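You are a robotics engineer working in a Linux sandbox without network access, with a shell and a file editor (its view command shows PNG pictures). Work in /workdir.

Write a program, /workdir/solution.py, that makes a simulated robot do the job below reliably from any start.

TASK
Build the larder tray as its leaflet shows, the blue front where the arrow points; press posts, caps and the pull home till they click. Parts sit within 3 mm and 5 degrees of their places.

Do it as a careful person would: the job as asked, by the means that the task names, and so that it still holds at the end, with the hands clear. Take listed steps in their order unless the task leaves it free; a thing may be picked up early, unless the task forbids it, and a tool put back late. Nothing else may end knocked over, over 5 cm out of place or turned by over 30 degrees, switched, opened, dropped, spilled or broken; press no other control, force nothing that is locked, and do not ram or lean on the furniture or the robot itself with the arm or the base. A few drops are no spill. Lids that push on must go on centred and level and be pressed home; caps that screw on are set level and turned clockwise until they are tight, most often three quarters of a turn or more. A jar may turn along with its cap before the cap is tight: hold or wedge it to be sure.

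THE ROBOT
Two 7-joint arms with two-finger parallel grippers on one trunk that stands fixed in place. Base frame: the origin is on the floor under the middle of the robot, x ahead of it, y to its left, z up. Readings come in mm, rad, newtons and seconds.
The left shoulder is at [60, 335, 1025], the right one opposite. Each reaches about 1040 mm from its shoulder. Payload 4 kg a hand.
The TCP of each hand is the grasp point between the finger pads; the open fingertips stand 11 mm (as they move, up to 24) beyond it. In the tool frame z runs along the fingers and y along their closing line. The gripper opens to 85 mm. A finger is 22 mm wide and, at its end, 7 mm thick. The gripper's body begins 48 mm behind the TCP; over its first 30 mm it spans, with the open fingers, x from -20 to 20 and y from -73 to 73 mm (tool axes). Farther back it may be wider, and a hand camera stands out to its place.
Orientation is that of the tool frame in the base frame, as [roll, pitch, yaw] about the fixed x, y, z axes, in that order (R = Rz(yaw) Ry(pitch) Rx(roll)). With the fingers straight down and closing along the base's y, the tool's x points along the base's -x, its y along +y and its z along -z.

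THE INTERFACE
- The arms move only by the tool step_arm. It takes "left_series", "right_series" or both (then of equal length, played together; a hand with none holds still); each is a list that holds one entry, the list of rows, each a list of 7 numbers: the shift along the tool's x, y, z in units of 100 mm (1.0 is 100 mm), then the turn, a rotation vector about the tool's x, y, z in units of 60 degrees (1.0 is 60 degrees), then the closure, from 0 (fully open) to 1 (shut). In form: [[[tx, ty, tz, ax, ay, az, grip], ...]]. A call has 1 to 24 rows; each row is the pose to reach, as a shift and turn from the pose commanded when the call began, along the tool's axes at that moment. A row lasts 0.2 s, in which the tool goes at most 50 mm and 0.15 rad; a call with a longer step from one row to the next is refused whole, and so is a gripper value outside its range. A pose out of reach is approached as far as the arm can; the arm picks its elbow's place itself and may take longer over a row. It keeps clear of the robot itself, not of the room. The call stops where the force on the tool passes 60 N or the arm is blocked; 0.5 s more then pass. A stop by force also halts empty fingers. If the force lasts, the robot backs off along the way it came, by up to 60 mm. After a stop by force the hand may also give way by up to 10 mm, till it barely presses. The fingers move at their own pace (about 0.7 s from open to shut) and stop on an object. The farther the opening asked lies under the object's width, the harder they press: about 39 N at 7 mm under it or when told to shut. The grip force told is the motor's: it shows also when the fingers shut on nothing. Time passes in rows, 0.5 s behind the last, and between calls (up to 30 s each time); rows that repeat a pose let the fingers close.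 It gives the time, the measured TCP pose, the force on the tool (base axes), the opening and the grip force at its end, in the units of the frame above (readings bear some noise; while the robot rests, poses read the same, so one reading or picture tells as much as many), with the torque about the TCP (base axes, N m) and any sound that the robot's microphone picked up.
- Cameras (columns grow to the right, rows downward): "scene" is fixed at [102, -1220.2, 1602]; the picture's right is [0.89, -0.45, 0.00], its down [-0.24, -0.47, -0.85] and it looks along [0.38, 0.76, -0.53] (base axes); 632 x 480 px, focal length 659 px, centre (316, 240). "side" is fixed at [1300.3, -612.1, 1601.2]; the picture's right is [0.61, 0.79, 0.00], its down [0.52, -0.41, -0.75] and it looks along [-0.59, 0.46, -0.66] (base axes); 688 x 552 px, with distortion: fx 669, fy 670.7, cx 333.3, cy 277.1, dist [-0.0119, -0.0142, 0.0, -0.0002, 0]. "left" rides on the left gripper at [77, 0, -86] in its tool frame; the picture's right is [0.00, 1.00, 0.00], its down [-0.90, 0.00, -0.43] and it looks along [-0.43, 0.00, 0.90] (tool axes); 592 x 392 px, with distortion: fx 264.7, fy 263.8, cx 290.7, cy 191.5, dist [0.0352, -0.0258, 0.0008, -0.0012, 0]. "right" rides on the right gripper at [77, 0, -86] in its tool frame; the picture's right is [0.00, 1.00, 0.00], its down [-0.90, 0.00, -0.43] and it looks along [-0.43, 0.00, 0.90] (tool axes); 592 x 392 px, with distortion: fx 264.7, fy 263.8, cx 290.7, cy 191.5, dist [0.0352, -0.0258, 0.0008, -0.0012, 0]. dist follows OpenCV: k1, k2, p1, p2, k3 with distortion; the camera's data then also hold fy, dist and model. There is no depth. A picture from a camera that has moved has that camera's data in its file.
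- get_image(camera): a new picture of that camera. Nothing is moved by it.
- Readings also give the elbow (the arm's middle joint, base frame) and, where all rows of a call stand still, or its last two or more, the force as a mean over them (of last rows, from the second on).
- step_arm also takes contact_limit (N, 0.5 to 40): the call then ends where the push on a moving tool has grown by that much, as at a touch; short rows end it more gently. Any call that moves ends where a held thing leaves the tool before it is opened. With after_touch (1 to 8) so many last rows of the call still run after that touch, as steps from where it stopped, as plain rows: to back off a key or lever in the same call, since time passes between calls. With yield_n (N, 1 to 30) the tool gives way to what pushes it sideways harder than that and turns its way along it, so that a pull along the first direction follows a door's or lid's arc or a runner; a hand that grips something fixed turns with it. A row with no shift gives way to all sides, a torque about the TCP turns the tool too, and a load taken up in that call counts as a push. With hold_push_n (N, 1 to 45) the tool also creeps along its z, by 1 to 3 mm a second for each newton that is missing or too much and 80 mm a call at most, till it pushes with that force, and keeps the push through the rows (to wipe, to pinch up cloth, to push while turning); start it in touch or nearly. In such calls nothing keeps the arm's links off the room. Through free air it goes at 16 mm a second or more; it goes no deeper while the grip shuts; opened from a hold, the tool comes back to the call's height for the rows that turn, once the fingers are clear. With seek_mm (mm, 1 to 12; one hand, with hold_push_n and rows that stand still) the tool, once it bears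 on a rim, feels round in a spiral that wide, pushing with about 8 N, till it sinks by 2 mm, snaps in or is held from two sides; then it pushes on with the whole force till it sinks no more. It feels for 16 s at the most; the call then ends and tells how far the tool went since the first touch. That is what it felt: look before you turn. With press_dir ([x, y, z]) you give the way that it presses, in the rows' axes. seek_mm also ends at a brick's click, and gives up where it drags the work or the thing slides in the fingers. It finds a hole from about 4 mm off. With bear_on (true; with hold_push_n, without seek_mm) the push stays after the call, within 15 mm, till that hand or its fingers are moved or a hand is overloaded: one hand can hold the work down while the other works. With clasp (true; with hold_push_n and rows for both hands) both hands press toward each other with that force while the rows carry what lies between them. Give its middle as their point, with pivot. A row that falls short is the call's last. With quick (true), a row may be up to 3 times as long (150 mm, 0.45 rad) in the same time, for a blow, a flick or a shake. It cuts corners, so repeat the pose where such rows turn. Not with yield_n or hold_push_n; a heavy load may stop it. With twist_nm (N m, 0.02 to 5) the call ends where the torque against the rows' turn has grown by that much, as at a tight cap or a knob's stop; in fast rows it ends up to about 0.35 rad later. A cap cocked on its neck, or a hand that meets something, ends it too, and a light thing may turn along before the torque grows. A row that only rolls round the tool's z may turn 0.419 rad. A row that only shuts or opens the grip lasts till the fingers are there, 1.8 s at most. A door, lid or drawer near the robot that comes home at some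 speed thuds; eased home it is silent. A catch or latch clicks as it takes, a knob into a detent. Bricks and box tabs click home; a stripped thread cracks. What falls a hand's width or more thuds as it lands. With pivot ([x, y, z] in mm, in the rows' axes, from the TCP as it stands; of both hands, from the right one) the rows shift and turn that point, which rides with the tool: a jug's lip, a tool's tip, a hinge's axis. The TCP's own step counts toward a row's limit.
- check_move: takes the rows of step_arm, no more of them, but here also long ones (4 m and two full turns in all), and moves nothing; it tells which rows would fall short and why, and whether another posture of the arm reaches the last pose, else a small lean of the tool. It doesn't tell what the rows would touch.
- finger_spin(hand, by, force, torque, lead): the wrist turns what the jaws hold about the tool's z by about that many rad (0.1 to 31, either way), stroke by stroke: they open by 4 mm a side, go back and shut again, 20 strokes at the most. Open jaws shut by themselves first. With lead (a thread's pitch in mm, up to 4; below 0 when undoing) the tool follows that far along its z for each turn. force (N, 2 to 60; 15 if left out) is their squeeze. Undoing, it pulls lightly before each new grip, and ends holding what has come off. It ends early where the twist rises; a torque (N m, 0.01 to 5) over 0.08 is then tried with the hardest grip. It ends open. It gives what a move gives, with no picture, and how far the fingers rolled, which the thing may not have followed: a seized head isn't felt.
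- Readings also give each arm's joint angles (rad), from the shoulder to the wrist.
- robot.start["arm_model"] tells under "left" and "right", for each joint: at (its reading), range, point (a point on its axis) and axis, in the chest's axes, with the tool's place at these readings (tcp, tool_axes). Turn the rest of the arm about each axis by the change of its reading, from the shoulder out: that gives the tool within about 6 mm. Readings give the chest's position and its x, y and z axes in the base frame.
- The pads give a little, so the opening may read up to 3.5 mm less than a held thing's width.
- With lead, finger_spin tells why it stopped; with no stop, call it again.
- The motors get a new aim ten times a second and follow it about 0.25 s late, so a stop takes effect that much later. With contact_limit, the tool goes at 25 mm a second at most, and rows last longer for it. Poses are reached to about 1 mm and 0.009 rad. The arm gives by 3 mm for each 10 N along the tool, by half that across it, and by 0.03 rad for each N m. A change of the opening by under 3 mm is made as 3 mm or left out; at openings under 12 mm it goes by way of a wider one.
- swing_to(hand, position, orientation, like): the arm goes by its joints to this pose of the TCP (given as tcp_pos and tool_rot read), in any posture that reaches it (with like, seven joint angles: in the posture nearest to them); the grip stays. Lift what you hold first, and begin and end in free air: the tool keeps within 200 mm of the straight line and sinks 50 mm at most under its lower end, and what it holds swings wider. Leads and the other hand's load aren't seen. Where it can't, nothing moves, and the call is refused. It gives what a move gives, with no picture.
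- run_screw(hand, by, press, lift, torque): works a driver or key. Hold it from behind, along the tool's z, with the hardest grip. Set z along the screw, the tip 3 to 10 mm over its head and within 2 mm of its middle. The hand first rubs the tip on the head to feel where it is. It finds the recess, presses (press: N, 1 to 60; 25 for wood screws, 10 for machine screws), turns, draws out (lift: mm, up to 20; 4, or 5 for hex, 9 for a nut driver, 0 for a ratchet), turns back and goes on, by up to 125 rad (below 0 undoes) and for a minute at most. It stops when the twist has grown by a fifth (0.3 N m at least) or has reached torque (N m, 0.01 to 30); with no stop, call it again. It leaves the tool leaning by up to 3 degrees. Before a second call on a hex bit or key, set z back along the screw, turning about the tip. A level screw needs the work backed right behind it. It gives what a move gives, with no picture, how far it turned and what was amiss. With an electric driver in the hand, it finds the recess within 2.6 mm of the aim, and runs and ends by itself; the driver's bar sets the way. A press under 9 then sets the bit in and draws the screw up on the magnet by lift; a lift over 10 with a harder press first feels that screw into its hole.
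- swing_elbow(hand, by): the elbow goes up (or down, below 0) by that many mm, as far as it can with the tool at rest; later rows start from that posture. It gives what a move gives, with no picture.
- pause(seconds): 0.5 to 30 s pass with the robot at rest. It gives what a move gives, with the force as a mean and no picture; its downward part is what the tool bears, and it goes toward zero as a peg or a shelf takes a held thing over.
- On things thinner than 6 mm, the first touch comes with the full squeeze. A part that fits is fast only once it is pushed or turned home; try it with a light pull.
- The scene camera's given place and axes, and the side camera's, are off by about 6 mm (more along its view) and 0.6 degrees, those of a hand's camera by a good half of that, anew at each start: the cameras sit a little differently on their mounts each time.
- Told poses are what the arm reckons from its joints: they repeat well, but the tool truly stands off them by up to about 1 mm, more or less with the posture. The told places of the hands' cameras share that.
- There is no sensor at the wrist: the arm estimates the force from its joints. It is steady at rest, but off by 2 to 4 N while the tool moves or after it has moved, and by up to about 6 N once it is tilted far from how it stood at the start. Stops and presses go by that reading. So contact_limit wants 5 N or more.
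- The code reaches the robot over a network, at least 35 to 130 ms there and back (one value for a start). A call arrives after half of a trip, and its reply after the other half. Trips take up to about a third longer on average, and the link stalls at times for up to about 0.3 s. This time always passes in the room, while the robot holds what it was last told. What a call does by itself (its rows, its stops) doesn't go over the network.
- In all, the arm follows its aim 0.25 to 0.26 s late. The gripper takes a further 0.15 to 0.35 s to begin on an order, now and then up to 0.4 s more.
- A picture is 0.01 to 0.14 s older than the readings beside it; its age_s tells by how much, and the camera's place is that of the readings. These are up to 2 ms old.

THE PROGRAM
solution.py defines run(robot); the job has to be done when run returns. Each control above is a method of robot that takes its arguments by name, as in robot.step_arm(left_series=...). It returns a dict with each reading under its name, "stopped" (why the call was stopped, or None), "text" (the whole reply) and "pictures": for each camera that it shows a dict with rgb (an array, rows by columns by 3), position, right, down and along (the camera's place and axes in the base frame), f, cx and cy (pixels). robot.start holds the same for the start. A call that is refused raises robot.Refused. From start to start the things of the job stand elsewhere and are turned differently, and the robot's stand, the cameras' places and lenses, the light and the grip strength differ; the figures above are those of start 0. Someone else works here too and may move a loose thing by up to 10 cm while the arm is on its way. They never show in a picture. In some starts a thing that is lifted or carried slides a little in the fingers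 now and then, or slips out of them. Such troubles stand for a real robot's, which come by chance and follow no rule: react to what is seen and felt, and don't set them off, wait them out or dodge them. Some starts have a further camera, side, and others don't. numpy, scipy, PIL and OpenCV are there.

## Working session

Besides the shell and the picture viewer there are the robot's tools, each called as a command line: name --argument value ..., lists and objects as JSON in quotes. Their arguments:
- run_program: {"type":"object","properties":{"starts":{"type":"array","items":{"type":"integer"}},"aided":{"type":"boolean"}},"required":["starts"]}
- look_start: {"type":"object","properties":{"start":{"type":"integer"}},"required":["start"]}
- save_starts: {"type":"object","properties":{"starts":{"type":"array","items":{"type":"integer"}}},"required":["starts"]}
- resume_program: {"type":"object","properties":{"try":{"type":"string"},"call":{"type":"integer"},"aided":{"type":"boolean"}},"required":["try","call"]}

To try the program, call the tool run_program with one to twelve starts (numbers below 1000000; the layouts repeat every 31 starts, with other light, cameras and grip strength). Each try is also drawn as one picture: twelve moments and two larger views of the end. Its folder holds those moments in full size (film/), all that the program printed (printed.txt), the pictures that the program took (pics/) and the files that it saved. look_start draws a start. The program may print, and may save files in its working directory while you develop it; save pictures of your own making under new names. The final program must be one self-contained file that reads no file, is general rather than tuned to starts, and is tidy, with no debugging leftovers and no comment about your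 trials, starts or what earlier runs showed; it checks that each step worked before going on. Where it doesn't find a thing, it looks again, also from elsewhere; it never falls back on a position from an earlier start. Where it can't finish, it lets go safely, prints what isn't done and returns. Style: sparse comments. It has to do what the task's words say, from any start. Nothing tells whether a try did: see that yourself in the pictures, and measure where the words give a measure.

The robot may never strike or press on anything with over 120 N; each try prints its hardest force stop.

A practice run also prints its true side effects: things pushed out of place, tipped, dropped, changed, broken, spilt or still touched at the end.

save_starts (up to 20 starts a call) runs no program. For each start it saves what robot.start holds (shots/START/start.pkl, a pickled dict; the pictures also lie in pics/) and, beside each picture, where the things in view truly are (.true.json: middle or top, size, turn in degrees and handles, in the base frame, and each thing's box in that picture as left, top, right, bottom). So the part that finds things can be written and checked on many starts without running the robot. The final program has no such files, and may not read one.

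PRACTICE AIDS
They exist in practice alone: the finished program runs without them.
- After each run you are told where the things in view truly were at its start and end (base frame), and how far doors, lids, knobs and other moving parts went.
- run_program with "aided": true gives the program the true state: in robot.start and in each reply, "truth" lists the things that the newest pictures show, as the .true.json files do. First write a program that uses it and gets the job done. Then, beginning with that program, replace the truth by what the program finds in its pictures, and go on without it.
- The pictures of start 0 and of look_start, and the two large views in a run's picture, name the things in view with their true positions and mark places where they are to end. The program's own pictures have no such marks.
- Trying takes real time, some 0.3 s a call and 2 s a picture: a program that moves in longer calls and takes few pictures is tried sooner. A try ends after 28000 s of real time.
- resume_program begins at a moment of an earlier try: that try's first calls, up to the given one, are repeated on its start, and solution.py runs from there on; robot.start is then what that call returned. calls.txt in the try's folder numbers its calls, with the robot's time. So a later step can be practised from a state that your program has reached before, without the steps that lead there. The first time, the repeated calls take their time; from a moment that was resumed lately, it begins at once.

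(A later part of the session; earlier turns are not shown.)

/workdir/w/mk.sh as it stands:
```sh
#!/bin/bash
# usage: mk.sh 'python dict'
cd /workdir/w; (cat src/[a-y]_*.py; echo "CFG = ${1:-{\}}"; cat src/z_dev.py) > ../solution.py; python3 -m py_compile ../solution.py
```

View /workdir/runs/036_start2004/film.png

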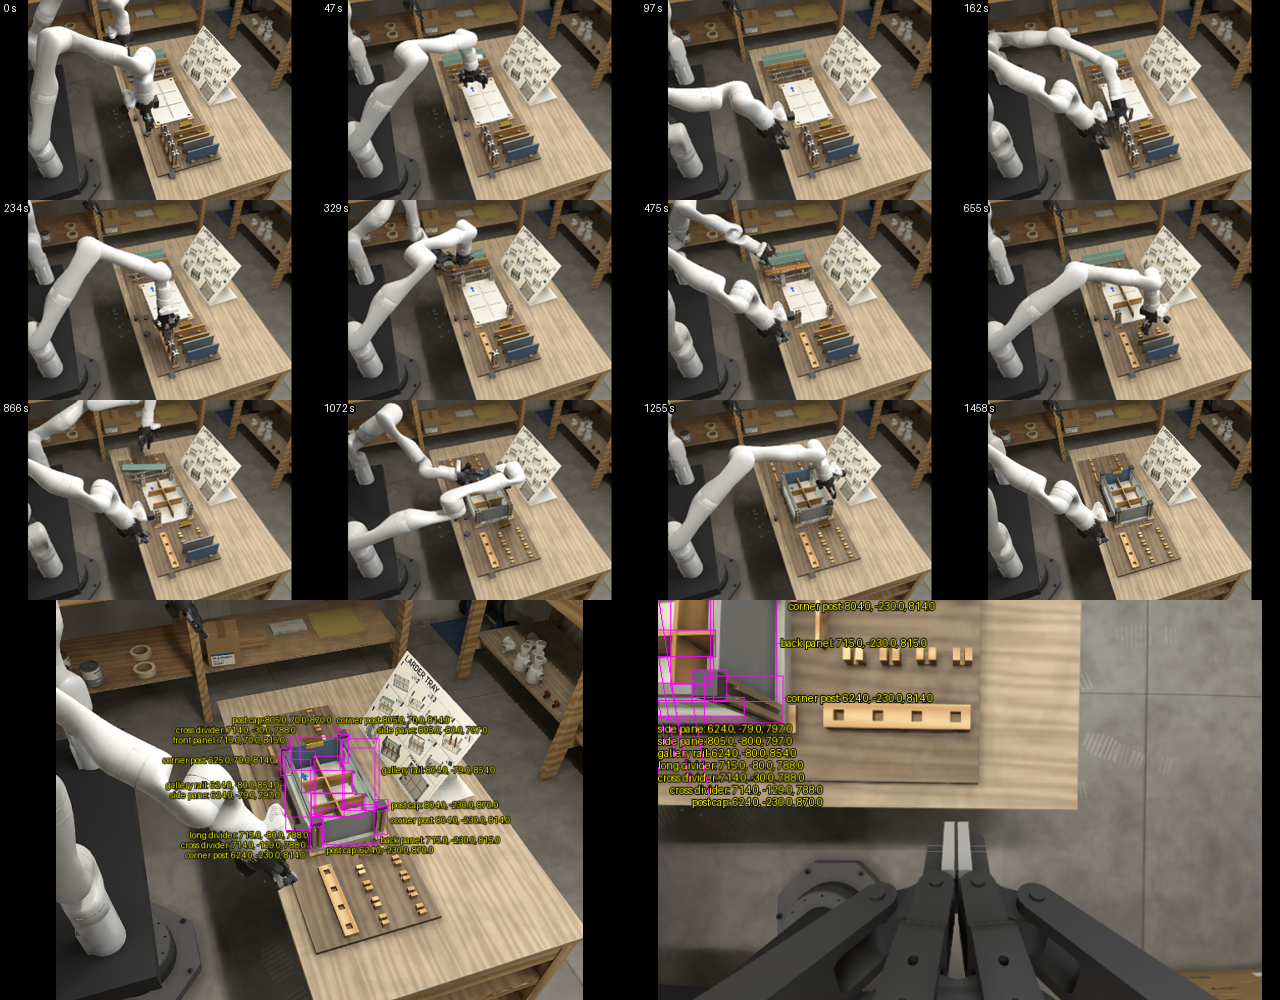

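```bash
cd /workdir; cat w/src/b_vis.py
```

```text
# ---------------------------------------------------------------- vision

CAMERA = at(77, 0, -86) @ turn(Y, -25.5) @ turn(Z, 90)
VIEW_SPREAD = spread(0.4, 0.4, 0.4, 0.06, 0.06, 0.06)
EYE_SPREAD = np.r_[spread(4, 4, 4, 0.6, 0.6, 0.6), 0.006, 0.7, 0.7]
EDGE_NOISE = 0.7


class View:
    """A hand camera's picture. The arm's eye corrects its mount and lens, error this one pose."""

    def __init__(self, arm, picture, hands):
        self.arm, self.lens, self.hands = arm, picture, hands
        self.image = np.asarray(picture['rgb'], np.float32)
        self.told = at(*picture['position'])
        axes = np.array([picture['right'], picture['down'], picture['along']], float).T
        self.told[:3, :3] = Rotation.from_matrix(axes).as_matrix()
        self.error = np.zeros(6)

    def imagined(self, tool, hands):
        other = copy.copy(self)
        other.told, other.hands = tool @ CAMERA, hands
        return other

    @property
    def pose(self):
        return self.told @ rigid(self.error) @ rigid(self.arm.eye[:6])

    def project(self, points):
        local = apply(inv(self.pose), points)
        depth = np.maximum(local[..., 2], 0.6 * np.hypot(local[..., 0], local[..., 1]) + 1e-3)
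        x, y = local[..., 0] / depth, local[..., 1] / depth
        k1, k2, p1, p2, k3 = self.lens.get('dist', np.zeros(5))
        r2 = x * x + y * y
        radial = 1 + r2 * (k1 + r2 * (k2 + r2 * k3))
        u = (x * radial + 2 * p1 * x * y + p2 * (r2 + 2 * x * x)) * self.lens['f']
        v = (y * radial + 2 * p2 * x * y + p1 * (r2 + 2 * y * y)) * self.lens.get('fy', self.lens['f'])
        return np.stack([u, v], -1) * (1 + self.arm.eye[6]) + self.arm.eye[7:] + [self.lens['cx'], self.lens['cy']]

    def inside(self, points):
        pixels = self.project(points)
        return ((pixels > 4) & (pixels < np.array(self.image.shape[1::-1]) - 5)).all(-1)

    def sees(self, points, solids):
        eye = self.pose[:3, 3]
        return self.inside(points) & ~hidden(eye, points, self.hands, 2) & ~hidden(eye, points, solids, 0.7)

    def sample(self, pixels, image=None, smooth=cv2.INTER_LINEAR):
        grid = pixels.reshape(len(pixels), -1, 2).astype(np.float32)
        values = cv2.remap(self.image if image is None else image, grid, None, smooth)
        return values.reshape(pixels.shape[:-1] + (-1,))

    def colour(self, points):
        return self.sample(self.project(points))

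    def normals(self, points, directions):
        tangent = self.project(points + 0.1 * directions) - self.project(points)
        return np.stack([tangent[..., 1], -tangent[..., 0]], -1) / (norm(tangent, axis=-1, keepdims=True) + 1e-9)

    def pulls(self, points, normals):
        """Pixels that each edge moves along its normal for a millimetre along x, y and z."""
        pixels = self.project(points)
        return np.stack([((self.project(points + 0.01 * e) - pixels) * normals).sum(1) * 100 for e in np.eye(3)], 1)

    def visible(self, thing, solids):
        """The thing's edge points that this picture shows, and their directions, in its own frame."""
        points, directions = thing.kind.edges
        world = apply(thing.pose, points)
        shown = self.sees(world, solids) & ~hidden(self.pose[:3, 3], world, thing.solids, -0.02)
        rays = apply(inv(thing.pose), self.pose[:3, 3]) - points
        shown &= abs((rays * directions).sum(1)) < 0.985 * norm(rays, axis=1)
        return points[shown], directions[shown]

    def find_edges(self, points, normals, radius, signed):
        """Distance along each normal to the likeliest edge, in pixels, and that edge's contrast."""
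        span = np.arange(-radius - 1, radius + 1.01, 0.25)
        tangents = normals[:, ::-1] * [-1, 1]
        grid = (self.project(points)[:, None, None] + span[:, None, None] * normals[:, None, None]
                + np.array([-1, 0, 1])[:, None] * tangents[:, None, None])
        profile = self.sample(grid, smooth=cv2.INTER_CUBIC).mean(2)
        change = profile[:, 4:] - profile[:, :-4]
        slope = np.maximum(change.mean(2), 0) if signed else norm(change, axis=2) / math.sqrt(3)
        before, here, after, span = slope[:, :-2], slope[:, 1:-1], slope[:, 2:], span[3:-3]
        score = np.where((here >= before) & (here > after), np.sqrt(here) * np.exp(-(span / radius) ** 2), 0)
        best = np.arange(len(points)), score.argmax(1)
        bend = np.minimum(before[best] - 2 * here[best] + after[best], -1e-6)
        found = score[best] > 0
        return (span[best[1]] + 0.125 * (before[best] - after[best]) / bend) * found, here[best] * found


def wrench(points, pulls, frame):
    local = pulls @ frame[:3, :3]
    return np.c_[local, np.cross(apply(inv(frame), points), local)]


def adjust(views, groups, solids, radii, calibrate=False):
    """Fits the edges of things in the views and returns the share of each thing's edges that match.

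    A group is (things that move as one, a frame, their spread in it); solids(thing) may hide a thing.
    """
    arms = list(dict.fromkeys(view.arm for view in views)) if calibrate else []
    blocks = ([([view], view.error, VIEW_SPREAD) for view in views] + [([arm], arm.eye, EYE_SPREAD) for arm in arms]
              + [(things, np.zeros(6), np.maximum(sigma, 1e-6)) for things, _, sigma in groups])
    ends = np.cumsum([len(value) for _, value, _ in blocks])
    slot = {owner: slice(end - len(value), end) for (owners, value, _), end in zip(blocks, ends) for owner in owners}
    state, sigma = (np.concatenate([block[k] for block in blocks]) for k in (1, 2))
    frames = {thing: frame for things, frame, _ in groups for thing in things}
    first = {thing: thing.pose for thing in frames}
    for k, radius in enumerate(np.repeat(radii, 2)):
        if k % 6 == 0:
            shown = {(view, thing): view.visible(thing, solids(thing)) for view in views for thing in frames}
        normal, right = np.diag(sigma ** -2), -state / sigma ** 2
        matches = {thing: [] for thing in frames}
        for (view, thing), (points, directions) in shown.items():
            if not len(points):
                continue
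            points = apply(thing.pose, points)
            normals = view.normals(points, directions @ thing.pose[:3, :3].T)
            offsets, contrast = view.find_edges(points, normals, radius, thing.kind.bright)
            pulls = view.pulls(points, normals)
            rows = np.zeros((len(points), len(state)))
            rows[:, slot[view]] = -wrench(points, pulls, view.pose)
            rows[:, slot[thing]] = wrench(points, pulls, frames[thing])
            if calibrate:
                zoom = ((view.project(points) - [view.lens['cx'], view.lens['cy']]) * normals).sum(1)
                rows[:, slot[view.arm]] = np.c_[rows[:, slot[view]], zoom, normals]
            weight = contrast ** 2 / (contrast ** 2 + 36) / (1 + (offsets / (radius / 4)) ** 2) / EDGE_NOISE ** 2
            normal += rows.T @ (rows * weight[:, None])
            right += rows.T @ (offsets * weight)
            matches[thing] += list((abs(offsets) < 0.7) & (contrast > 3))
        state = state + np.linalg.solve(normal, right)
        for view in views:
            view.error = state[slot[view]]
        for arm in arms:
            arm.eye = state[slot[arm]]
        for thing, frame in frames.items():
            thing.pose = about(frame, rigid(state[slot[thing]])) @ first[thing]
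    return {thing: sum(hits) / (len(hits) + 5) for thing, hits in matches.items()}


def doubt(views, thing, solids):
    """How far off the thing's corners may be after a fit in these views."""
    normal = np.diag(spread(5, 5, 5, 5, 5, 5) ** -2)
    for view in views:
        points, directions = view.visible(thing, solids)
        points = apply(thing.pose, points)
        rows = wrench(points, view.pulls(points, view.normals(points, directions @ thing.pose[:3, :3].T)), thing.pose)
        normal += rows.T @ rows / EDGE_NOISE ** 2
    rows = wrench(np.repeat(thing.kind.corners, 3, 0), np.tile(np.eye(3), (8, 1)), np.eye(4))
    return math.sqrt(np.trace(rows @ inv(normal) @ rows.T) / 8)


def search(views, thing, solids, frame, sigma, rounds=6):
    """Moves the thing, within its spread, to where its edges lie best on those of the pictures."""
    rng = np.random.default_rng(0)
    evidence = []
    for view in views:
        points, directions = view.visible(thing, solids)
        if len(points):
            keep = rng.permutation(len(points))[:220]
            points = apply(thing.pose, points[keep])
            normals = view.normals(points, directions[keep] @ thing.pose[:3, :3].T)
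            soft = cv2.GaussianBlur(view.image, None, 0.6)
            slopes = [cv2.Sobel(soft, cv2.CV_32F, dx, 1 - dx, scale=0.125) for dx in (1, 0)]
            evidence.append((view, points, normals.astype(np.float32), slopes))
    best = np.zeros(6)
    for k in range(rounds):
        tries = best + rng.normal(size=(600, 6)) * (rng.random((600, 6)) < (0.8, 0.4)[k % 2]) * (1.2, 0.8, 0.3)[k % 3]
        tries[0] = best
        motions = about(frame, rigid(tries * sigma))
        score = -0.4 * (tries ** 2).sum(1)
        for view, points, normals, slopes in evidence:
            pixels = view.project(points @ motions[:, :3, :3].transpose(0, 2, 1) + motions[:, None, :3, 3])
            slope = sum(view.sample(pixels, slopes[c]) * normals[:, c, None] for c in (0, 1))
            slope = np.maximum(slope.mean(2), 0) if thing.kind.bright else norm(slope, axis=2) / math.sqrt(3)
            score += (slope / (slope + 8)).sum(1)
        best = tries[score.argmax()]
    thing.pose = about(frame, rigid(best * sigma)) @ thing.pose


def slide(views, thing, solids):
    """Shifts a long thing along its length if its ends match better there, which its long edges cannot tell."""
    start = thing.pose

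    def score(shift):
        thing.pose, total = start @ at(shift), -(shift / 20) ** 2
        for view in views:
            points, directions = view.visible(thing, solids)
            across = abs(directions[:, X]) < 0.5
            if across.any():
                points = apply(thing.pose, points[across])
                offsets, contrast = view.find_edges(points, view.normals(points, directions[across] @ start[:3, :3].T), 1.5, False)
                total += (contrast / (contrast + 10) * (abs(offsets) < 0.9) - 0.25).sum()
        return total

    shift = max(range(-40, 41), key=score) if thing.kind.half[X] > 40 else 0
    thing.pose = start @ at(shift) if abs(shift) > 2 else start
    return abs(shift) > 2


def plan_view(view, frame, xs, ys):
    """The picture as seen from straight above the frame's xy plane (rows along x), and its points."""
    points = apply(frame, np.stack([*np.meshgrid(xs, ys, indexing='ij'), np.zeros((len(xs), len(ys)))], -1))
    return view.colour(points), points


def blueness(rgb):
    return (rgb[..., 2] - rgb[..., 0]) / (rgb[..., 2] + rgb[..., 0] + 10)


def guess_base(view):
    """Rough pose of the white plate, from its outline and its arrow."""
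    best, span = (-1, None), np.arange(-220, 221, 4.0)
    x, y = np.meshgrid(span, span, indexing='ij')
    for height in (738, 768, 798):
        image, points = plan_view(view, at(z=height), np.arange(280, 1150, 4.0), np.arange(-800, 800, 4.0))
        white = image.min(2)
        for yaw in range(-90, 90, 5):
            c, s = math.cos(yaw * DEG), math.sin(yaw * DEG)
            outside = np.maximum(abs(c * x + s * y) - 105, abs(c * y - s * x) - 165)
            inner, rim = (outside < 0) & (outside > -40), (outside > 0) & (outside < 25)
            score = cv2.filter2D(white, -1, (inner / inner.sum() - rim / rim.sum()).astype(np.float32))
            peak = np.unravel_index(score.argmax(), score.shape)
            if score[peak] > best[0]:
                best = score[peak], at(*points[peak]) @ turn(Z, yaw)
    arrow = [(x, y, 0) for x in range(-65, -24, 4) for y in range(75, 136, 4)]
    return max((best[1], best[1] @ turn(Z, 180)), key=lambda pose: blueness(view.colour(apply(pose, arrow))).std())


def greyness(view, frame):
    """Per pixel: 0 for the colour of the wood, 1 for the grey of the gripper and the caps."""
    tint = blueness(cv2.GaussianBlur(view.image, None, 0.8))
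    wood = apply(frame, [(x, y, TABLE_TOP) for x in range(-215, 200, 10) for y in range(-590, 591, 10)])
    warm = np.percentile(view.sample(view.project(wood[view.inside(wood)]), tint), 25)
    grey = max(np.median(tint[-len(tint) // 10:]), warm + 0.12)
    return np.clip((tint - warm) / (grey - warm), 0, 1).astype(np.float32)


def grey_spots(view, frame, solids):
    """Places on the table where the picture shows something grey of about a cap's size."""
    _, points = plan_view(view, frame @ at(z=TABLE_TOP), *(np.arange(*span, 2.0) for span in TABLE.T))
    rays = view.pose[:3, 3] - points
    points = points + rays / rays[..., Z:] * (BOARD_TOP - TABLE_TOP + 4)
    mask = (view.sample(view.project(points), greyness(view, frame))[..., 0] > 0.55) & view.inside(points)
    mask[mask] = view.sees(points[mask], solids)
    count, labels = cv2.connectedComponents(cv2.morphologyEx(mask.astype(np.uint8), cv2.MORPH_OPEN, np.ones((5, 5))))
    blobs = [points[labels == k] for k in range(1, count)]
    return [blob.mean(0) for blob in blobs if len(blob) > 50 and np.ptp(blob, axis=0).max() < 90]


def guess_cap(views, spot, frame):
    """Pose of a cap-shaped box near the spot that is grey within and whose edges lie on those of the pictures."""
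    rng, half, faces = np.random.default_rng(0), CAP.half, CUBE_EDGES.mean(1)
    points = (faces[:, None] + np.linspace(-0.8, 0.8, 5)[:, None] * (CUBE_EDGES[:, :1] - faces[:, None])) * half
    greys = [greyness(view, frame) for view in views]
    poses = at(*spot) @ rigid(np.c_[rng.normal(size=(20000, 3)) * 5, Rotation.random(20000, random_state=0).as_rotvec()])
    for size in np.geomspace(1, 0.06, 14):
        axes, centres, score = poses[:, :3, :3], poses[:, :3, 3], 0
        for view, grey in zip(views, greys):
            pixels = view.project(np.einsum('nij,epj->nepi', axes, points) + centres[:, None, None])
            middle = view.project(centres[:, None, None])
            shown = (np.einsum('nji,nj->ni', axes, view.pose[:3, 3] - centres)[:, None] * faces > half).any(2)
            tangent = pixels[:, :, -1:] - pixels[:, :, :1]
            length = norm(tangent, axis=-1) + 1e-6
            soft = cv2.GaussianBlur(np.log(view.image.mean(2) + 15), None, 0.6 + 2 * size)
            slope = view.sample(pixels, np.dstack(np.gradient(soft)) * np.float32(1.1 + 2 * size))
            slope = abs(slope[..., 1] * tangent[..., 1] - slope[..., 0] * tangent[..., 0]) / length
            score += ((slope / (slope + 0.04) - 0.3) * length * shown[..., None]).sum((1, 2)) / 1500
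            score += np.minimum(view.sample(middle + 0.88 * (pixels - middle), grey), 0.7).mean((1, 2, 3))
        best = poses[np.argsort(-score)[:max(10, int(300 * size))]]
        shake = rigid(rng.normal(size=(3000, 6)) * spread(2.5, 2.5, 2.5, 12, 12, 12) * size)
        poses = np.concatenate([best, best[rng.integers(len(best), size=3000)] @ shake])
    return poses[0] @ at(z=-half[Z])


def right_way_up(views, pose):
    """The cap's pose or its flipped one, by whether the face that is seen best has the hole."""
    def facing(pair):
        eye = apply(inv(pair[1]), pair[0].pose[:3, 3])
        return eye[Z] / norm(eye)
    view, pose = max(itertools.product(views, (pose, pose @ CAP_FLIP)), key=facing)
    face = view.colour(apply(pose, [[(x, y, CAP.top) for x in range(-7, 8)] for y in range(-7, 8)])).mean(2)
    dark, usual = np.percentile(cv2.blur(face, (2, 2)), (6, 70))
    return pose @ CAP_FLIP if dark < 0.75 * usual else pose


def skin(half, count=60):
    """Points spread over the faces of a box, and their normals, each as long as its share of the area."""
    points, normals, areas = [], [], 4 * half.prod() / half
    for axis, sign in itertools.product((X, Y, Z), SIGNS):
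        order = np.arange(max(3, int(count * areas[axis] / areas.sum()))) + 0.5
        face = np.full((len(order), 3), float(sign))
        face[:, [k for k in np.argsort(-half) if k != axis]] = 2 * np.c_[order / len(order), order * 0.618 % 1] - 1
        points += list(face * half)
        normals += [np.eye(3)[axis] * sign * areas[axis] / len(order)] * len(order)
    return np.array(points), np.array(normals)


def likelihood(colours, usual, scatter):
    return -np.log(scatter).sum() - 3.5 * np.log1p((((colours - usual) / scatter) ** 2).sum(-1) / 4)


class Clues:
    """A picture without its distortion, rated for a lost part: where its colour fits better than the known things'."""
    FOCAL, HALF = 170, np.float32([200, 132])

    def __init__(self, view, part, frame, things):
        self.kind, self.eye, self.back = part.kind, view.pose[:3, 3], inv(view.pose).astype(np.float32)
        u, v = np.meshgrid(*(np.arange(-half, half + 1) / self.FOCAL for half in self.HALF))
        rays = apply(view.pose, np.dstack([u, v, np.ones(u.shape)]))
        colours = np.log(view.sample(view.project(rays), cv2.GaussianBlur(view.image, None, 0.6)) + 8) @ TINTS.T
        depths = np.array([entry(self.eye, rays, thing.solids, 0) for thing in things])
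        depth = np.minimum(depths.min(0), 1e4)
        hits = apply(inv(frame), self.eye + (rays - self.eye) * depth[..., None])
        valid = view.inside(rays) & (entry(self.eye, rays, view.hands, 2) > depth)
        valid &= ((hits[..., :2] > TABLE[0]) & (hits[..., :2] < TABLE[1])).all(2)
        wood = valid & (hits[..., Z] < BOARD_TOP + 0.1)
        bare = valid if part.pose is None else valid & (entry(self.eye, rays, part.solids, 8) > depth)
        light = np.median(colours[wood & bare], 0) - [*WOOD, 0.15]

        def painted(colour):
            return light + [*colour, 0], np.array([0.07, 0.025, 0.5]) + 0.1 * norm(colour)

        def plain(region):
            usual = np.median(colours[region], 0)
            return usual, np.hypot(1.5 * np.median(abs(colours[region] - usual), 0), [0.015, 0.01, 0.15])

        floors = [valid & (abs(hits[..., Z] - level) < 0.1) for level in (TABLE_TOP, BOARD_TOP, 0)]
        floors = [floor for floor in floors if (floor & bare).sum() > 1500]
        rest = valid & ~np.any(floors, 0)
        regions = [(floor, plain(floor & bare)) for floor in floors] + [(rest & wood, painted(WOOD))]
        regions += [(rest & ~wood & (own == depth), painted(thing.colour)) for thing, own in zip(things, depths)]
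        known = np.full(u.shape, -99.0)
        for region, model in regions:
            near = cv2.dilate(region.astype(np.uint8), np.ones((3, 3))) > 0
            known[near] = np.maximum(known[near], likelihood(colours[near], *model))
        self.odds = valid * np.tanh((likelihood(colours, *painted(part.colour)) - known) / 4)
        self.depth = valid * depth
        down, right = np.gradient(colours * [1, 0.5, 0.5], axis=(0, 1))
        lines = np.dstack([(right ** 2 - down ** 2).sum(2), 2 * (right * down).sum(2)])    # at twice their angle
        strength = np.sqrt(norm(lines, axis=2, keepdims=True) + 1e-12)
        self.lines = lines / strength / (strength + 0.02)

    def lookup(self, image, points, blur):
        """The blurred image at the points, whether they are in sight, their pixels and their depth."""
        local = points.astype(np.float32) @ self.back[:3, :3].T + self.back[:3, 3]
        depth = np.maximum(local[..., Z], 20)
        pixels = np.clip(local[..., :2] / depth[..., None] * self.FOCAL + self.HALF, 0, 2 * self.HALF)
        values = cv2.remap(cv2.GaussianBlur(image.astype(np.float32), None, blur), pixels, None, cv2.INTER_LINEAR)
        column, row = np.rint(pixels).astype(int).transpose(2, 0, 1)
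        return values, depth < self.depth[row, column] + 2 + 2 * blur, pixels, depth

    def rate(self, poses, blur):
        """For a box of the part's size at each pose: the odds within it, the lines round it, and its area."""
        axes, centres, half, faces = poses[:, :3, :3], poses[:, :3, 3], self.kind.half, CUBE_EDGES.mean(1)
        eye = np.einsum('nji,nj->ni', axes, self.eye - centres)
        points, normals = skin(half)
        odds, shown, _, depth = self.lookup(self.odds, points @ axes.transpose(0, 2, 1) + centres[:, None], blur)
        area = shown * np.maximum(eye @ normals.T - (points * normals).sum(1), 0) * self.FOCAL ** 2 / np.maximum(depth, 120) ** 3
        points = (faces + np.linspace(-0.85, 0.85, 7)[:, None, None] * (CUBE_EDGES[:, 0] - faces)).reshape(-1, 3) * half
        lines, shown, pixels, _ = self.lookup(self.lines, points @ axes.transpose(0, 2, 1) + centres[:, None], blur)
        du, dv = np.tile(pixels[:, -12:] - pixels[:, :12], (7, 1)).transpose(2, 0, 1)
        length = np.hypot(du, dv) + 1e-3
        match = (lines[..., 0] * (dv ** 2 - du ** 2) - 2 * lines[..., 1] * du * dv) / length - 0.1 * length
        shown &= np.tile((eye[:, None] * faces > half).any(2), 7)
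        return np.array([(odds * area).sum(1), (match * shown).sum(1) / 7, area.sum(1)])


def guess_part(clues, frame, solids, likely):
    """Pose of the box that best explains the clues without being buried in other things."""
    rng, kind = np.random.default_rng(0), clues[0].kind
    grid = np.stack(np.meshgrid(*(np.arange(*span, 4) for span in TABLE.T), [TABLE_TOP], indexing='ij'), -1)[:, :, 0]
    fall = entry(apply(frame, [0, 0, 1e5]), apply(frame, grid), solids, 0)
    ground = TABLE_TOP + 1e5 * (1 - np.minimum(fall, 1))
    props, ground = cv2.dilate(ground, np.ones((7, 7))), cv2.erode(ground, np.ones((2, 2)))
    points = apply(frame, rng.uniform([*TABLE[0], TABLE_TOP], [*TABLE[1], 120], (600, 600, 3)))
    odds = sum(np.multiply(*clue.lookup(clue.odds, points, 2)[:2]) for clue in clues)
    anchors = points.reshape(-1, 3)[np.argsort(-odds.ravel())[:1500]].repeat(8, 0)
    poses = rigid(np.c_[anchors, Rotation.random(len(anchors), random_state=0).as_rotvec()])
    poses = poses @ rigid(rng.uniform(-1, 1, (len(poses), 6)) * [*kind.half, 0, 0, 0])
    stride = np.r_[np.maximum(8, kind.half / 5), np.minimum(0.44, 20 / np.sqrt(kind.half @ kind.half - kind.half ** 2))]
    for size in np.geomspace(1, 0.05, 22):
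        blur, poses = 0.4 + 2.5 * size, np.concatenate([poses, np.array(likely) @ at(*kind.middle)])
        inside, round_it, _ = sum(clue.rate(poses, blur) for clue in clues)
        local = inv(frame) @ poses
        local = skin(kind.half)[0] @ local[:, :3, :3].transpose(0, 2, 1) + local[:, None, :3, 3]
        i, j = np.clip((local[..., :2] - TABLE[0]) / 4 + 0.5, 0, np.array(ground.shape) - 1).astype(int).transpose(2, 0, 1)
        buried = np.clip(ground[i, j] - local[..., Z] - 2 * blur, 0, 10).mean(1)
        afloat = np.maximum(0, (local[..., Z] - props[i, j]).min(1) - 3 - 5 * blur)
        score = (inside + 2 * (1 + blur) * round_it) * np.exp(-buried / 2 - afloat / 15)
        best = poses[np.argsort(-score)[:int(250 * size)]]
        shake = rigid(rng.normal(size=(2000, 6)) * (rng.random((2000, 6)) < 0.6) * stride * size)
        poses = np.concatenate([best, best[rng.integers(len(best), size=2000)] @ shake])
    return poses[0] @ at(*-kind.middle)
```

```bash
cd /workdir; w/mk.sh '{"halt":10}'
```

```text
(no output)
```

run_program --starts '[2006,2007,2008,2009]'

```text
start 2006: the program ran to its end; ended at 1214 s after 872 calls; force stops 0; side effects: none; picture: runs/037_start2006/film.png
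truly, at the start (base frame, mm): side pane middle [695.0, 340.0, 785.0], turned 0.0 degrees; gallery rail middle [695.0, 185.0, 770.0], turned 0.0 degrees; side pane middle [695.0, 290.0, 785.0], turned 0.0 degrees; gallery rail middle [695.0, 137.0, 770.0], turned 0.0 degrees; front panel middle [763.0, -498.0, 803.0], turned -90.0 degrees; back panel middle [763.0, -446.0, 803.0], turned -90.0 degrees; long divider middle [695.0, 238.0, 781.0], turned 0.0 degrees; cross divider middle [763.0, -394.0, 781.0], turned -90.0 degrees; cross divider middle [763.0, -342.0, 781.0], turned -90.0 degrees; corner post middle [625.0, -321.0, 811.0], turned -90.0 degrees; post cap middle [551.0, -229.0, 758.0], turned 120.0 degrees; corner post middle [625.0, -377.0, 811.0], turned -90.0 degrees; post cap middle [564.0, -278.0, 758.0], turned -97.0 degrees; corner post middle [625.0, -433.0, 811.0], turned -90.0 degrees; post cap middle [526.0, -455.0, 756.0], turned -62.0 degrees; corner post middle [625.0, -489.0, 811.0], turned -90.0 degrees
truly, at the end (base frame, mm): side pane middle [624.0, -81.0, 797.0], turned -90.0 degrees; gallery rail middle [805.0, -79.0, 854.0], turned 90.0 degrees; side pane middle [805.0, -79.0, 797.0], turned 90.0 degrees; gallery rail middle [625.0, -80.0, 854.0], turned -90.0 degrees; front panel middle [714.0, 70.0, 815.0], turned -90.0 degrees; back panel middle [715.0, -230.0, 815.0], turned -90.0 degrees; long divider middle [715.0, -80.0, 788.0], turned -90.0 degrees; cross divider middle [715.0, -30.0, 788.0], turned -90.0 degrees; cross divider middle [714.0, -130.0, 788.0], turned -90.0 degrees; corner post middle [804.0, 69.0, 814.0], turned -1.0 degrees; post cap middle [624.0, 69.0, 870.0], turned 90.0 degrees; corner post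 middle [805.0, -231.0, 814.0], turned 0.0 degrees; post cap middle [804.0, 69.0, 870.0], turned -90.0 degrees; corner post middle [624.0, 69.0, 814.0], turned -89.0 degrees; post cap middle [625.0, -231.0, 870.0], turned -90.0 degrees; corner post middle [625.0, -231.0, 814.0], turned -89.0 degrees
  cap[70-79] spot [-164. -150.  -12.] q [0.34] None
  cap[91-100] spot [-133. -405.  -12.] q [0.16] None
  fit[414] t=594 side pane 1 q=0.74/0.89 moved[-19.51   1.43  -0.91   0.     0.     0.05]  
  fit[430] t=622 side pane 1 q=0.83/0.95 moved[-1.65 -1.81  4.12 -0.75 -0.61 -0.39] seat[ -2.65  -2.2  114.36  -7.28  -0.69  -0.33] 
  fit[535] t=770 front panel q=0.70/0.78 moved[-11.1   -0.65  -2.2    0.     0.     0.2 ]  
  fit[553] t=792 front panel q=0.81/0.93 moved[11.01 -2.8   1.35 -0.64  0.36 -0.46] seat[ 10.84  -6.08 110.21  -0.73   0.25  -0.49] 
  fit[588] t=841 rail 1 q=0.85/0.91 moved[-4.24 -1.46  2.59  0.16 -0.84 -0.19] seat[-4.28 -2.45 31.95 -5.97 -1.   -0.17] 
  fit[603] t=857 rail 1 q=0.84/0.88 moved[ 0.73 -1.04 -0.09 -3.07  0.11  0.06] seat[ 1.08 -1.12 -0.09 -3.07  0.11  0.05] 
  fit[831] t=1157 pull q=0.90/0.50 moved[ 1.01 -1.3  -4.2  -0.    0.   -0.13]  
  fit[847] t=1180 pull q=0.64/0.31 moved[ 0.24 -1.56  5.87  0.36  3.82 -0.42] seat[ 0.07 -3.75 33.49  0.34  3.91 -0.62] 
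  fit[855] t=1188 pull q=0.83/0.39 moved[-0.05 -0.11  1.14 -0.08  3.64  0.12] seat[ 0.8  -0.2   9.83  0.05  3.36 -0.03] 
The tray is built.
end 872 1480

start 2007: the program ran to its end; ended at 4539 s after 1880 calls; force stops 0; side effects: none; picture: runs/037_start2007/film.png
truly, at the start (base frame, mm): side pane middle [695.0, 440.0, 785.0], turned 0.0 degrees; gallery rail middle [695.0, 285.0, 770.0], turned 0.0 degrees; side pane middle [695.0, 390.0, 785.0], turned 0.0 degrees; gallery rail middle [695.0, 237.0, 770.0], turned 0.0 degrees; front panel middle [763.0, -398.0, 803.0], turned -90.0 degrees; back panel middle [763.0, -346.0, 803.0], turned -90.0 degrees; long divider middle [695.0, 338.0, 781.0], turned 0.0 degrees; cross divider middle [763.0, -294.0, 781.0], turned -90.0 degrees; cross divider middle [763.0, -242.0, 781.0], turned -90.0 degrees; corner post middle [625.0, -221.0, 811.0], turned -90.0 degrees; post cap middle [561.0, -146.0, 758.0], turned -28.0 degrees; corner post middle [625.0, -277.0, 811.0], turned -90.0 degrees; post cap middle [547.0, -289.0, 758.0], turned -141.0 degrees; corner post middle [625.0, -333.0, 811.0], turned -90.0 degrees; post cap middle [560.0, -336.0, 758.0], turned -90.0 degrees; corner post middle [625.0, -389.0, 811.0], turned -90.0 degrees
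truly, at the end (base frame, mm): side pane middle [673.0, 429.0, 785.0], turned -2.0 degrees; gallery rail middle [668.0, 274.0, 770.0], turned -2.0 degrees; side pane middle [798.0, 36.0, 785.0], turned -89.0 degrees; gallery rail middle [666.0, 226.0, 770.0], turned -2.0 degrees; front panel middle [713.0, -415.0, 803.0], turned -92.0 degrees; back panel middle [715.0, -363.0, 803.0], turned -92.0 degrees; long divider middle [681.0, 42.0, 792.0], turned -92.0 degrees; cross divider middle [683.0, 92.0, 794.0], turned -92.0 degrees; cross divider middle [680.0, -8.0, 791.0], turned -92.0 degrees; corner post middle [775.0, 188.0, 822.0], turned -2.0 degrees; post cap middle [517.0, -122.0, 758.0], turned -31.0 degrees; corner post middle [766.0, -112.0, 814.0], turned 179.0 degrees; post cap middle [501.0, -295.0, 758.0], turned -143.0 degrees; corner post middle [595.0, 194.0, 822.0], turned -92.0 degrees; post cap middle [512.0, -342.0, 758.0], turned -92.0 degrees; corner post middle [586.0, -106.0, 814.0], turned -92.0 degrees
oved 17 
  settle[1520] side pane 1 0.00 shares [0.92 0.92 0.92 0.92] odds 0.43 at [-46. 394.  16.] up [-0.   -0.01  1.  ] gap -8.2 moved 18 
  settle[1541] side pane 1 0.00 shares [0.93 0.93 0.93 0.92] odds 0.37 at [-47. 394.  16.] up [-0.   -0.01  1.  ] gap -8.0 moved 5 
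Setback: side pane 1 is lost
  settle[1564] side pane 1 0.00 shares [0.92 0.91 0.91 0.91] odds 0.38 at [91.  5. 20.] up [-0.03  0.18  0.98] gap -13.5 moved 13 
  settle[1587] side pane 1 0.00 shares [0.91 0.91 0.9  0.91] odds 0.60 at [91.  5. 20.] up [ 0.03 -0.19  0.98] gap -13.2 moved 13 
  settle[1607] side pane 1 0.00 shares [0.67 0.67 0.68 0.67] odds -0.54 at [64. 34. 55.] up [-0.19  0.01  0.98] gap -35.3 moved 13 
  settle[1627] side pane 1 0.00 shares [0.9  0.9  0.92 0.89] odds 0.41 at [90.  3. 19.] up [-0.03  0.14  0.99] gap -14.2 moved 8 
  settle[1648] side pane 1 0.00 shares [0.64 0.64 0.63 0.63] odds -0.22 at [ 86. -30.  38.] up [-0.09 -0.01  1.  ] gap -12.2 moved 16 
  settle[1669] side pane 1 0.00 shares [0.91 0.91 0.91 0.91] odds 0.33 at [-46. 393.  16.] up [-0.   -0.01  1.  ] gap -7.9 moved 1 
  settle[1690] side pane 1 0.00 shares [0.93 0.93 0.92 0.93] odds 0.37 at [-46. 395.  16.] up [-0.   -0.01  1.  ] gap -8.1 moved 9 
  settle[1711] side pane 1 0.00 shares [0.95 0.95 0.95 0.95] odds 0.32 at [-46. 395.  16.] up [-0.   -0.01  1.  ] gap -7.8 moved 7 
Setback: side pane 1 is lost
  settle[1732] side pane 1 0.00 shares [0.58 0.58 0.58 0.58] odds 0.12 at [  81. -450.   53.] up [0.   0.1  0.99] gap 8.6 moved 7 
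  settle[1756] side pane 1 0.00 shares [0.81 0.82 0.84 0.85] odds 0.76 at [ 98. -28.  21.] up [-0.03  0.36  0.93] gap -13.0 moved 34 
  settle[1776] side pane 1 0.48 shares [0.46 0.47 0.48 0.47] odds -0.00 at [  80. -445.   54.] up [-0.   -0.29  0.96] gap -2.4 moved 6 
  settle[1796] side pane 1 0.00 shares [0.89 0.92 0.92 0.92] odds 0.46 at [91.  4. 20.] up [ 0.03 -0.18  0.98] gap -13.5 moved 9 
  settle[1817] side pane 1 0.00 shares [0.56 0.59 0.58 0.59] odds -0.30 at [ 80. -26.  54.] up [-0.15 -0.06  0.99] gap -18.7 moved 28 
  settle[1838] side pane 1 0.00 shares [0.91 0.91 0.91 0.91] odds 0.33 at [-45. 394.  16.] up [-0.   -0.01  1.  ] gap -7.9 moved 3 
  settle[1859] side pane 1 0.00 shares [0.93 0.94 0.94 0.94] odds 0.39 at [-46. 395.  16.] up [-0.   -0.01  1.  ] gap -8.3 moved 20 
  settle[1880] side pane 1 0.00 shares [0.92 0.92 0.93 0.92] odds 0.38 at [-47. 395.  16.] up [-0.   -0.01  1.  ] gap -8.1 moved 6 
Setback: side pane 1 is lost
halted
end 1880 5427

start 2008: the program ran to its end; ended at 1123 s after 783 calls; force stops 0; side effects: none; picture: runs/037_start2008/film.png
truly, at the start (base frame, mm): side pane middle [695.0, 390.0, 785.0], turned 0.0 degrees; gallery rail middle [695.0, 235.0, 770.0], turned 0.0 degrees; side pane middle [695.0, 340.0, 785.0], turned 0.0 degrees; gallery rail middle [695.0, 187.0, 770.0], turned 0.0 degrees; front panel middle [763.0, -448.0, 803.0], turned -90.0 degrees; back panel middle [763.0, -396.0, 803.0], turned -90.0 degrees; long divider middle [695.0, 288.0, 781.0], turned 0.0 degrees; cross divider middle [763.0, -344.0, 781.0], turned -90.0 degrees; cross divider middle [763.0, -292.0, 781.0], turned -90.0 degrees; corner post middle [625.0, -271.0, 811.0], turned -90.0 degrees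; post cap middle [521.0, -342.0, 753.0], turned -90.0 degrees; corner post middle [625.0, -327.0, 811.0], turned -90.0 degrees; post cap middle [552.0, -101.0, 758.0], turned 15.0 degrees; corner post middle [625.0, -383.0, 811.0], turned -90.0 degrees; post cap middle [786.0, -485.0, 753.0], turned -178.0 degrees; corner post middle [625.0, -439.0, 811.0], turned -90.0 degrees
truly, at the end (base frame, mm): side pane middle [625.0, -30.0, 797.0], turned -90.0 degrees; gallery rail middle [805.0, -30.0, 854.0], turned 90.0 degrees; side pane middle [806.0, -31.0, 797.0], turned -90.0 degrees; gallery rail middle [626.0, -30.0, 854.0], turned -90.0 degrees; front panel middle [716.0, 120.0, 815.0], turned -90.0 degrees; back panel middle [716.0, -179.0, 815.0], turned -90.0 degrees; long divider middle [715.0, -30.0, 788.0], turned -90.0 degrees; cross divider middle [715.0, 20.0, 788.0], turned -90.0 degrees; cross divider middle [715.0, -80.0, 788.0], turned -90.0 degrees; corner post middle [805.0, 120.0, 814.0], turned 0.0 degrees; post cap middle [805.0, 120.0, 870.0], turned -90.0 degrees; corner post middle [806.0, -180.0, 814.0], turned 180.0 degrees; post cap middle [806.0, -180.0, 870.0], turned 0.0 degrees; corner post middle [625.0, 120.0, 814.0], turned -90.0 degrees; post cap middle [626.0, -180.0, 870.0], turned -180.0 degrees; corner post middle [626.0, -180.0, 814.0], turned -90.0 degrees
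  fit[709] t=1027 cap 4 q=0.78/0.85 moved[ 0.96 -0.07 -1.35 -7.99  4.1  -1.1 ] seat[-0.2  -0.52 20.07 -7.9   4.22 -1.12] 
  fit[712] t=1029 cap 4 q=0.86/0.55 moved[ 0.24 -0.2  -0.58  0.01 -3.01 -0.52] seat[ 0.89  0.49 19.87  0.05 -2.94 -0.27] 
  fit[757] t=1090 pull q=0.79/0.23 moved[-0.34 -0.06 -0.06 -0.2   3.75 -0.27] seat[-0.22 -0.13 27.94 -0.22  3.76 -0.29] 
The tray is built.
end 783 1404

start 2009: the program ran to its end; ended at 1723 s after 856 calls; force stops 0; side effects: none; picture: runs/037_start2009/film.png
truly, at the start (base frame, mm): side pane middle [695.0, 490.0, 785.0], turned 0.0 degrees; gallery rail middle [695.0, 335.0, 770.0], turned 0.0 degrees; side pane middle [695.0, 440.0, 785.0], turned 0.0 degrees; gallery rail middle [695.0, 287.0, 770.0], turned 0.0 degrees; front panel middle [763.0, -348.0, 803.0], turned -90.0 degrees; back panel middle [763.0, -296.0, 803.0], turned -90.0 degrees; long divider middle [695.0, 388.0, 781.0], turned 0.0 degrees; cross divider middle [763.0, -244.0, 781.0], turned -90.0 degrees; cross divider middle [763.0, -192.0, 781.0], turned -90.0 degrees; corner post middle [625.0, -171.0, 811.0], turned -90.0 degrees; post cap middle [565.0, -6.0, 758.0], turned -62.0 degrees; corner post middle [625.0, -227.0, 811.0], turned -90.0 degrees; post cap middle [558.0, -123.0, 758.0], turned 60.0 degrees; corner post middle [625.0, -283.0, 811.0], turned -90.0 degrees; post cap middle [538.0, -264.0, 758.0], turned 73.0 degrees; corner post middle [625.0, -339.0, 811.0], turned -90.0 degrees
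truly, at the end (base frame, mm): side pane middle [698.0, 485.0, 785.0], turned 0.0 degrees; gallery rail middle [696.0, 330.0, 770.0], turned -1.0 degrees; side pane middle [804.0, 62.0, 797.0], turned -91.0 degrees; gallery rail middle [696.0, 282.0, 770.0], turned -1.0 degrees; front panel middle [759.0, -354.0, 803.0], turned -91.0 degrees; back panel middle [759.0, -302.0, 803.0], turned -91.0 degrees; long divider middle [714.0, 64.0, 788.0], turned -91.0 degrees; cross divider middle [714.0, 114.0, 788.0], turned -91.0 degrees; cross divider middle [713.0, 14.0, 788.0], turned -91.0 degrees; corner post middle [805.0, 213.0, 814.0], turned -1.0 degrees; post cap middle [564.0, -10.0, 758.0], turned -63.0 degrees; corner post middle [802.0, -87.0, 814.0], turned -1.0 degrees; post cap middle [556.0, -127.0, 758.0], turned 59.0 degrees; corner post middle [625.0, 215.0, 814.0], turned -91.0 degrees; post cap middle [534.0, -268.0, 758.0], turned 72.0 degrees; corner post middle [622.0, -85.0, 814.0], turned -90.0 degrees
92 0.92 0.92] odds 0.77 at [90.  6. 29.] up [0.   0.02 1.  ] gap -5.0 moved 2 
  rescue side pane 1: right cost 44/11 w 6/18 roll -7 dir [ 0.13  0.77 -0.63] patch [-13.   0.  20.] strain [-34.  65.  39.] drag [-0.  0.  0.] (24s)
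   [659] stopped in row 6 (right hand): the force on the tool changed by as much as was asked; the commanded pose now lies on the row's line, as far along as the tool got
Setback: side pane 1 is stuck
  settle[685] side pane 1 0.86 shares [0.81 0.85 0.86 0.82] odds 0.76 at [89. -2. 27.] up [0.   0.03 1.  ] gap -2.2 moved 2 
  rescue side pane 1: right cost 36/10 w 6/20 roll -7 dir [ 0.14  0.59 -0.8 ] patch [20.  0. 17.] strain [-48.  66.  48.] drag [-0. -0.  0.] (27s)
  handed[732] to left w 6 cost 9 goal True
  fit[739] t=1450 side pane 1 q=0.73/0.19 moved[-9.89  0.09 -3.67 -0.12  3.01 -0.01] seat[ -9.21   0.26 105.79  -6.8    2.85  -0.12] 
  fit[756] t=1472 side pane 1 q=0.68/0.26 moved[-0.36 -1.64  1.42  4.37  0.33  0.14] seat[-0.3  -1.36  1.42  4.37  0.34  0.32] 
Setback: side pane 1 does not sit right
  settle[777] side pane 1 0.92 shares [0.92 0.92 0.92 0.92] odds 0.70 at [90.  4. 36.] up [0.   0.05 1.  ] gap -3.0 moved 5 
  rescue side pane 1: left cost 40/10 w 6/20 roll 7 dir [ 0.15 -0.35 -0.93] patch [ 4.  0. 17.] strain [-63.  71.  63.] drag [0. 0. 0.] (29s)
   [788] stopped in row 6 (left hand): the force on the tool changed by as much as was asked; the commanded pose now lies on the row's line, as far along as the tool got
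Setback: side pane 1 is stuck
  settle[810] side pane 1 0.96 shares [0.96 0.95 0.95 0.95] odds 0.79 at [87.  5. 28.] up [-0.   -0.03  1.  ] gap -7.1 moved 2 
  rescue side pane 1: left cost 55/10 w 6/19 roll 7 dir [ 0.15 -0.45 -0.88] patch [20.  0. 13.] strain [-54.  66.  62.] drag [-0.  0.  0.] (27s)
   [822] stopped in row 3 (left hand): the force on the tool changed by as much as was asked; the commanded pose now lies on the row's line, as far along as the tool got
   [824] left hand out of reach, approached as far as the arm can: row 1 (row 1: the arm is stretched; short by 0.0 mm and 0.052 rad)
Setback: the left arm was stopped (out of reach)
   [828] heard: thud
  settle[844] side pane 1 0.93 shares [0.93 0.92 0.93 0.93] odds 0.82 at [90.  6. 28.] up [-0.   -0.04  1.  ] gap -5.3 moved 3 
  rescue side pane 1: right cost 48/13 w 6/18 roll -12 dir [ 0.25  0.32 -0.91] patch [-16.   0.  16.] strain [-62.  65.  56.] drag [ 0. -0.  0.] (28s)
Setback: the fingers missed side pane 1
halted
end 856 2339
```

```bash
cd /workdir; d=runs/037_start2007; n=$(grep -n "== side pane 1" $d/log.txt | head -1 | cut -d: -f1); sed -n "$n,+48p" $d/log.txt | cut -c1-230
```

```text
== side pane 1 call 347 t=531.9 real=628 robot=570
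  plan side pane 1: left cost 65/8 w 6/15 roll 0 dir [ 0.71 -0.   -0.71] patch [ 0.  0. 19.] strain [23. 23.  7.] drag None (8s)
   [353] stopped in row 3 (left hand): the held thing left the tool; the commanded pose is now the measured one
  setback at call 353
the left arm was stopped (stopped in row 3 (left hand): the held thing left the tool; the commanded pose is now the measured one) move < try_travel < park < reach < pick < mount < mount
== setback call 353 t=549.4 real=651 robot=585
  guess[365] [-22. 371.  16.] [7232.  814. 8367.]
  guess[376] [-29. 371.  15.] [20034.  1817. 23257.]
  settle[376] side pane 1 0.93 shares [0.93 0.93 0.93 0.93] odds 0.86 at [-21. 370.  15.] up [-0. -0.  1.] gap 0.2 moved 8 
== side pane 1 call 376 t=583.3 real=716 robot=608
  plan side pane 1: left cost 69/14 w 6/15 roll 0 dir [ 0.71  0.   -0.71] patch [22. -0. 19.] strain [26. 27.  8.] drag None (8s)
  fit[385] t=627 side pane 1 q=0.89/0.17 moved[-1.33 -0.53 -0.1  -0.    0.   -0.08]  
  fit[398] t=648 side pane 1 q=0.87/0.25 moved[ 4.02 -1.13  2.03 -0.66 -0.32  0.26] seat[  2.81  -2.31 112.21  -7.4   -0.32   0.14] 
  fit[401] t=652 side pane 1 q=0.90/0.20 moved[-0.91 -0.02 -0.59 -0.13 -0.03 -0.07] seat[ -1.41  -0.56 110.04  -7.52  -0.3    0.12] 
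  fit[406] t=657 side pane 1 q=0.92/0.33 moved[-0.26 -0.04  0.57  0.26  0.54 -0.02] seat[-1.54 -0.67 97.58 -6.34  1.53 -0.13] 
  fit[411] t=662 side pane 1 q=0.91/0.41 moved[-1.97  0.08 -0.47  0.24  1.12  0.02] seat[-4.6  -1.74 96.98 -6.49  1.62 -0.72] 
  fit[414] t=669 side pane 1 q=0.87/0.36 moved[-1.64  0.35  0.39  0.16  2.31  0.14] seat[-4.83  0.11 94.81 -5.45  2.37 -0.13] 
  fit[419] t=674 side pane 1 q=0.88/0.39 moved[-0.55 -0.09  0.35 -0.15  1.1   0.11] seat[-4.59  0.73 97.54 -5.98  1.21 -0.21] 
  fit[422] t=680 side pane 1 q=0.92/0.38 moved[-0.48  0.23 -0.45 -0.03  2.02 -0.34] seat[-2.47 -0.69 94.89 -6.12  2.12 -0.6 ] 
  fit[425] t=683 side pane 1 q=0.88/0.49 moved[-1.2  -0.    0.69  0.16  0.04  0.07] seat[-4.86  0.29 95.94 -5.68  1.84 -0.44] 
  fit[429] t=688 side pane 1 q=0.90/0.39 moved[-0.43  0.01  0.18 -0.15  0.57 -0.11] seat[-3.98 -0.11 98.57 -5.55  0.84 -0.65] 
  fit[432] t=695 side pane 1 q=0.85/0.31 moved[-1.07 -0.09  1.12 -0.17  1.89 -0.28] seat[ 0.94 -0.77 96.91 -5.65  1.83 -0.74] 
  fit[437] t=701 side pane 1 q=0.90/0.35 moved[-0.43 -0.01 -0.18 -0.1   1.01 -0.06] seat[ 0.55 -1.5  98.02 -5.85  1.38 -0.32] 
  fit[440] t=707 side pane 1 q=0.89/0.31 moved[-2.32 -0.02  1.02 -0.09  2.49  0.22] seat[-0.6  -0.16 95.6  -5.85  2.34  0.52] 
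  fit[445] t=713 side pane 1 q=0.91/0.30 moved[-0.36 -0.33  0.15 -0.04  1.23 -0.01] seat[-0.73 -0.96 97.82 -7.03  1.47  0.17] 
  fit[448] t=719 side pane 1 q=0.87/0.29 moved[-2.2   0.19  1.05 -0.02  3.03  0.03] seat[-1.36 -0.17 95.1  -6.77  2.73  0.46] 
  fit[453] t=724 side pane 1 q=0.91/0.32 moved[-1.27  0.09  0.37  0.21  1.96  0.11] seat[-1.17 -0.89 96.75 -7.57  1.84  0.1 ] 
  fit[456] t=731 side pane 1 q=0.86/0.30 moved[-2.11 -0.12  1.    0.02  2.98  0.21] seat[-1.69 -0.25 94.79 -7.68  2.75  0.29] 
  fit[461] t=736 side pane 1 q=0.90/0.24 moved[-2.02  0.13  0.64  0.3   1.6  -0.13] seat[-4.03 -0.56 97.31 -8.48  1.71 -0.18] 
  fit[464] t=743 side pane 1 q=0.88/0.34 moved[-2.98 -0.24  1.03 -0.3   4.22  0.14] seat[ 0.65  1.06 89.73 -8.35  3.34  0.1 ] 
  setback at call 464
side pane 1 does not go in place < place < bring < mount < mount < persist < build
== setback call 464 t=742.6 real=977 robot=842
  fit[471] t=754 side pane 1 q=0.86/0.09 moved[-0.05  0.25 -0.71 -0.43  0.06 -0.11]  
  fit[476] t=761 side pane 1 q=0.88/0.10 moved[ 0.03 -0.37  0.01 -0.14  0.09  0.02]  
  fit[481] t=766 side pane 1 q=0.88/0.09 moved[-0.06 -0.23 -0.14  0.08  0.01 -0.03]  
  fit[484] t=772 side pane 1 q=0.91/0.06 moved[ 0.34 -0.17 -0.32 -0.12 -0.07  0.06]  
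  fit[489] t=777 side pane 1 q=0.88/0.06 moved[ 0.03  0.53  0.45 -0.01 -0.1  -0.1 ]  
  fit[492] t=784 side pane 1 q=0.90/0.09 moved[ 0.17 -0.27 -0.11  0.12 -0.18  0.07]  
  fit[495] t=786 side pane 1 q=0.87/0.13 moved[ 0.03 -0.27 -0.06 -0.14 -0.03 -0.  ]  
  fit[499] t=791 side pane 1 q=0.88/0.12 moved[-0.2  -0.04  0.14  0.15 -0.06 -0.07]  
  fit[502] t=798 side pane 1 q=0.91/0.15 moved[ 0.24  0.04 -0.1  -0.1  -0.29  0.05]  
  fit[507] t=803 side pane 1 q=0.88/0.26 moved[-0.19  0.29  0.23  0.09 -0.14 -0.05]  
  fit[510] t=809 side pane 1 q=0.89/0.26 moved[ 0.8  -0.04 -0.25 -0.11 -0.52  0.06]  
  fit[515] t=814 side pane 1 q=0.89/0.26 moved[ 0.24 -0.1  -0.11  0.05 -0.08 -0.04]  
  fit[518] t=820 side pane 1 q=0.93/0.23 moved[ 0.17 -0.    0.13 -0.19 -0.08 -0.22]  
  guess[533] [-19. 373.  12.] [4530.  776. 6563.]
  guess[542] [-23. 373.  12.] [13805.  1671. 19469.]
  settle[542] side pane 1 0.97 shares [0.97 0.97 0.97 0.97] odds 0.68 at [-18. 374.  11.] up [-0.   -0.01  1.  ] gap -1.7 moved 4 
```

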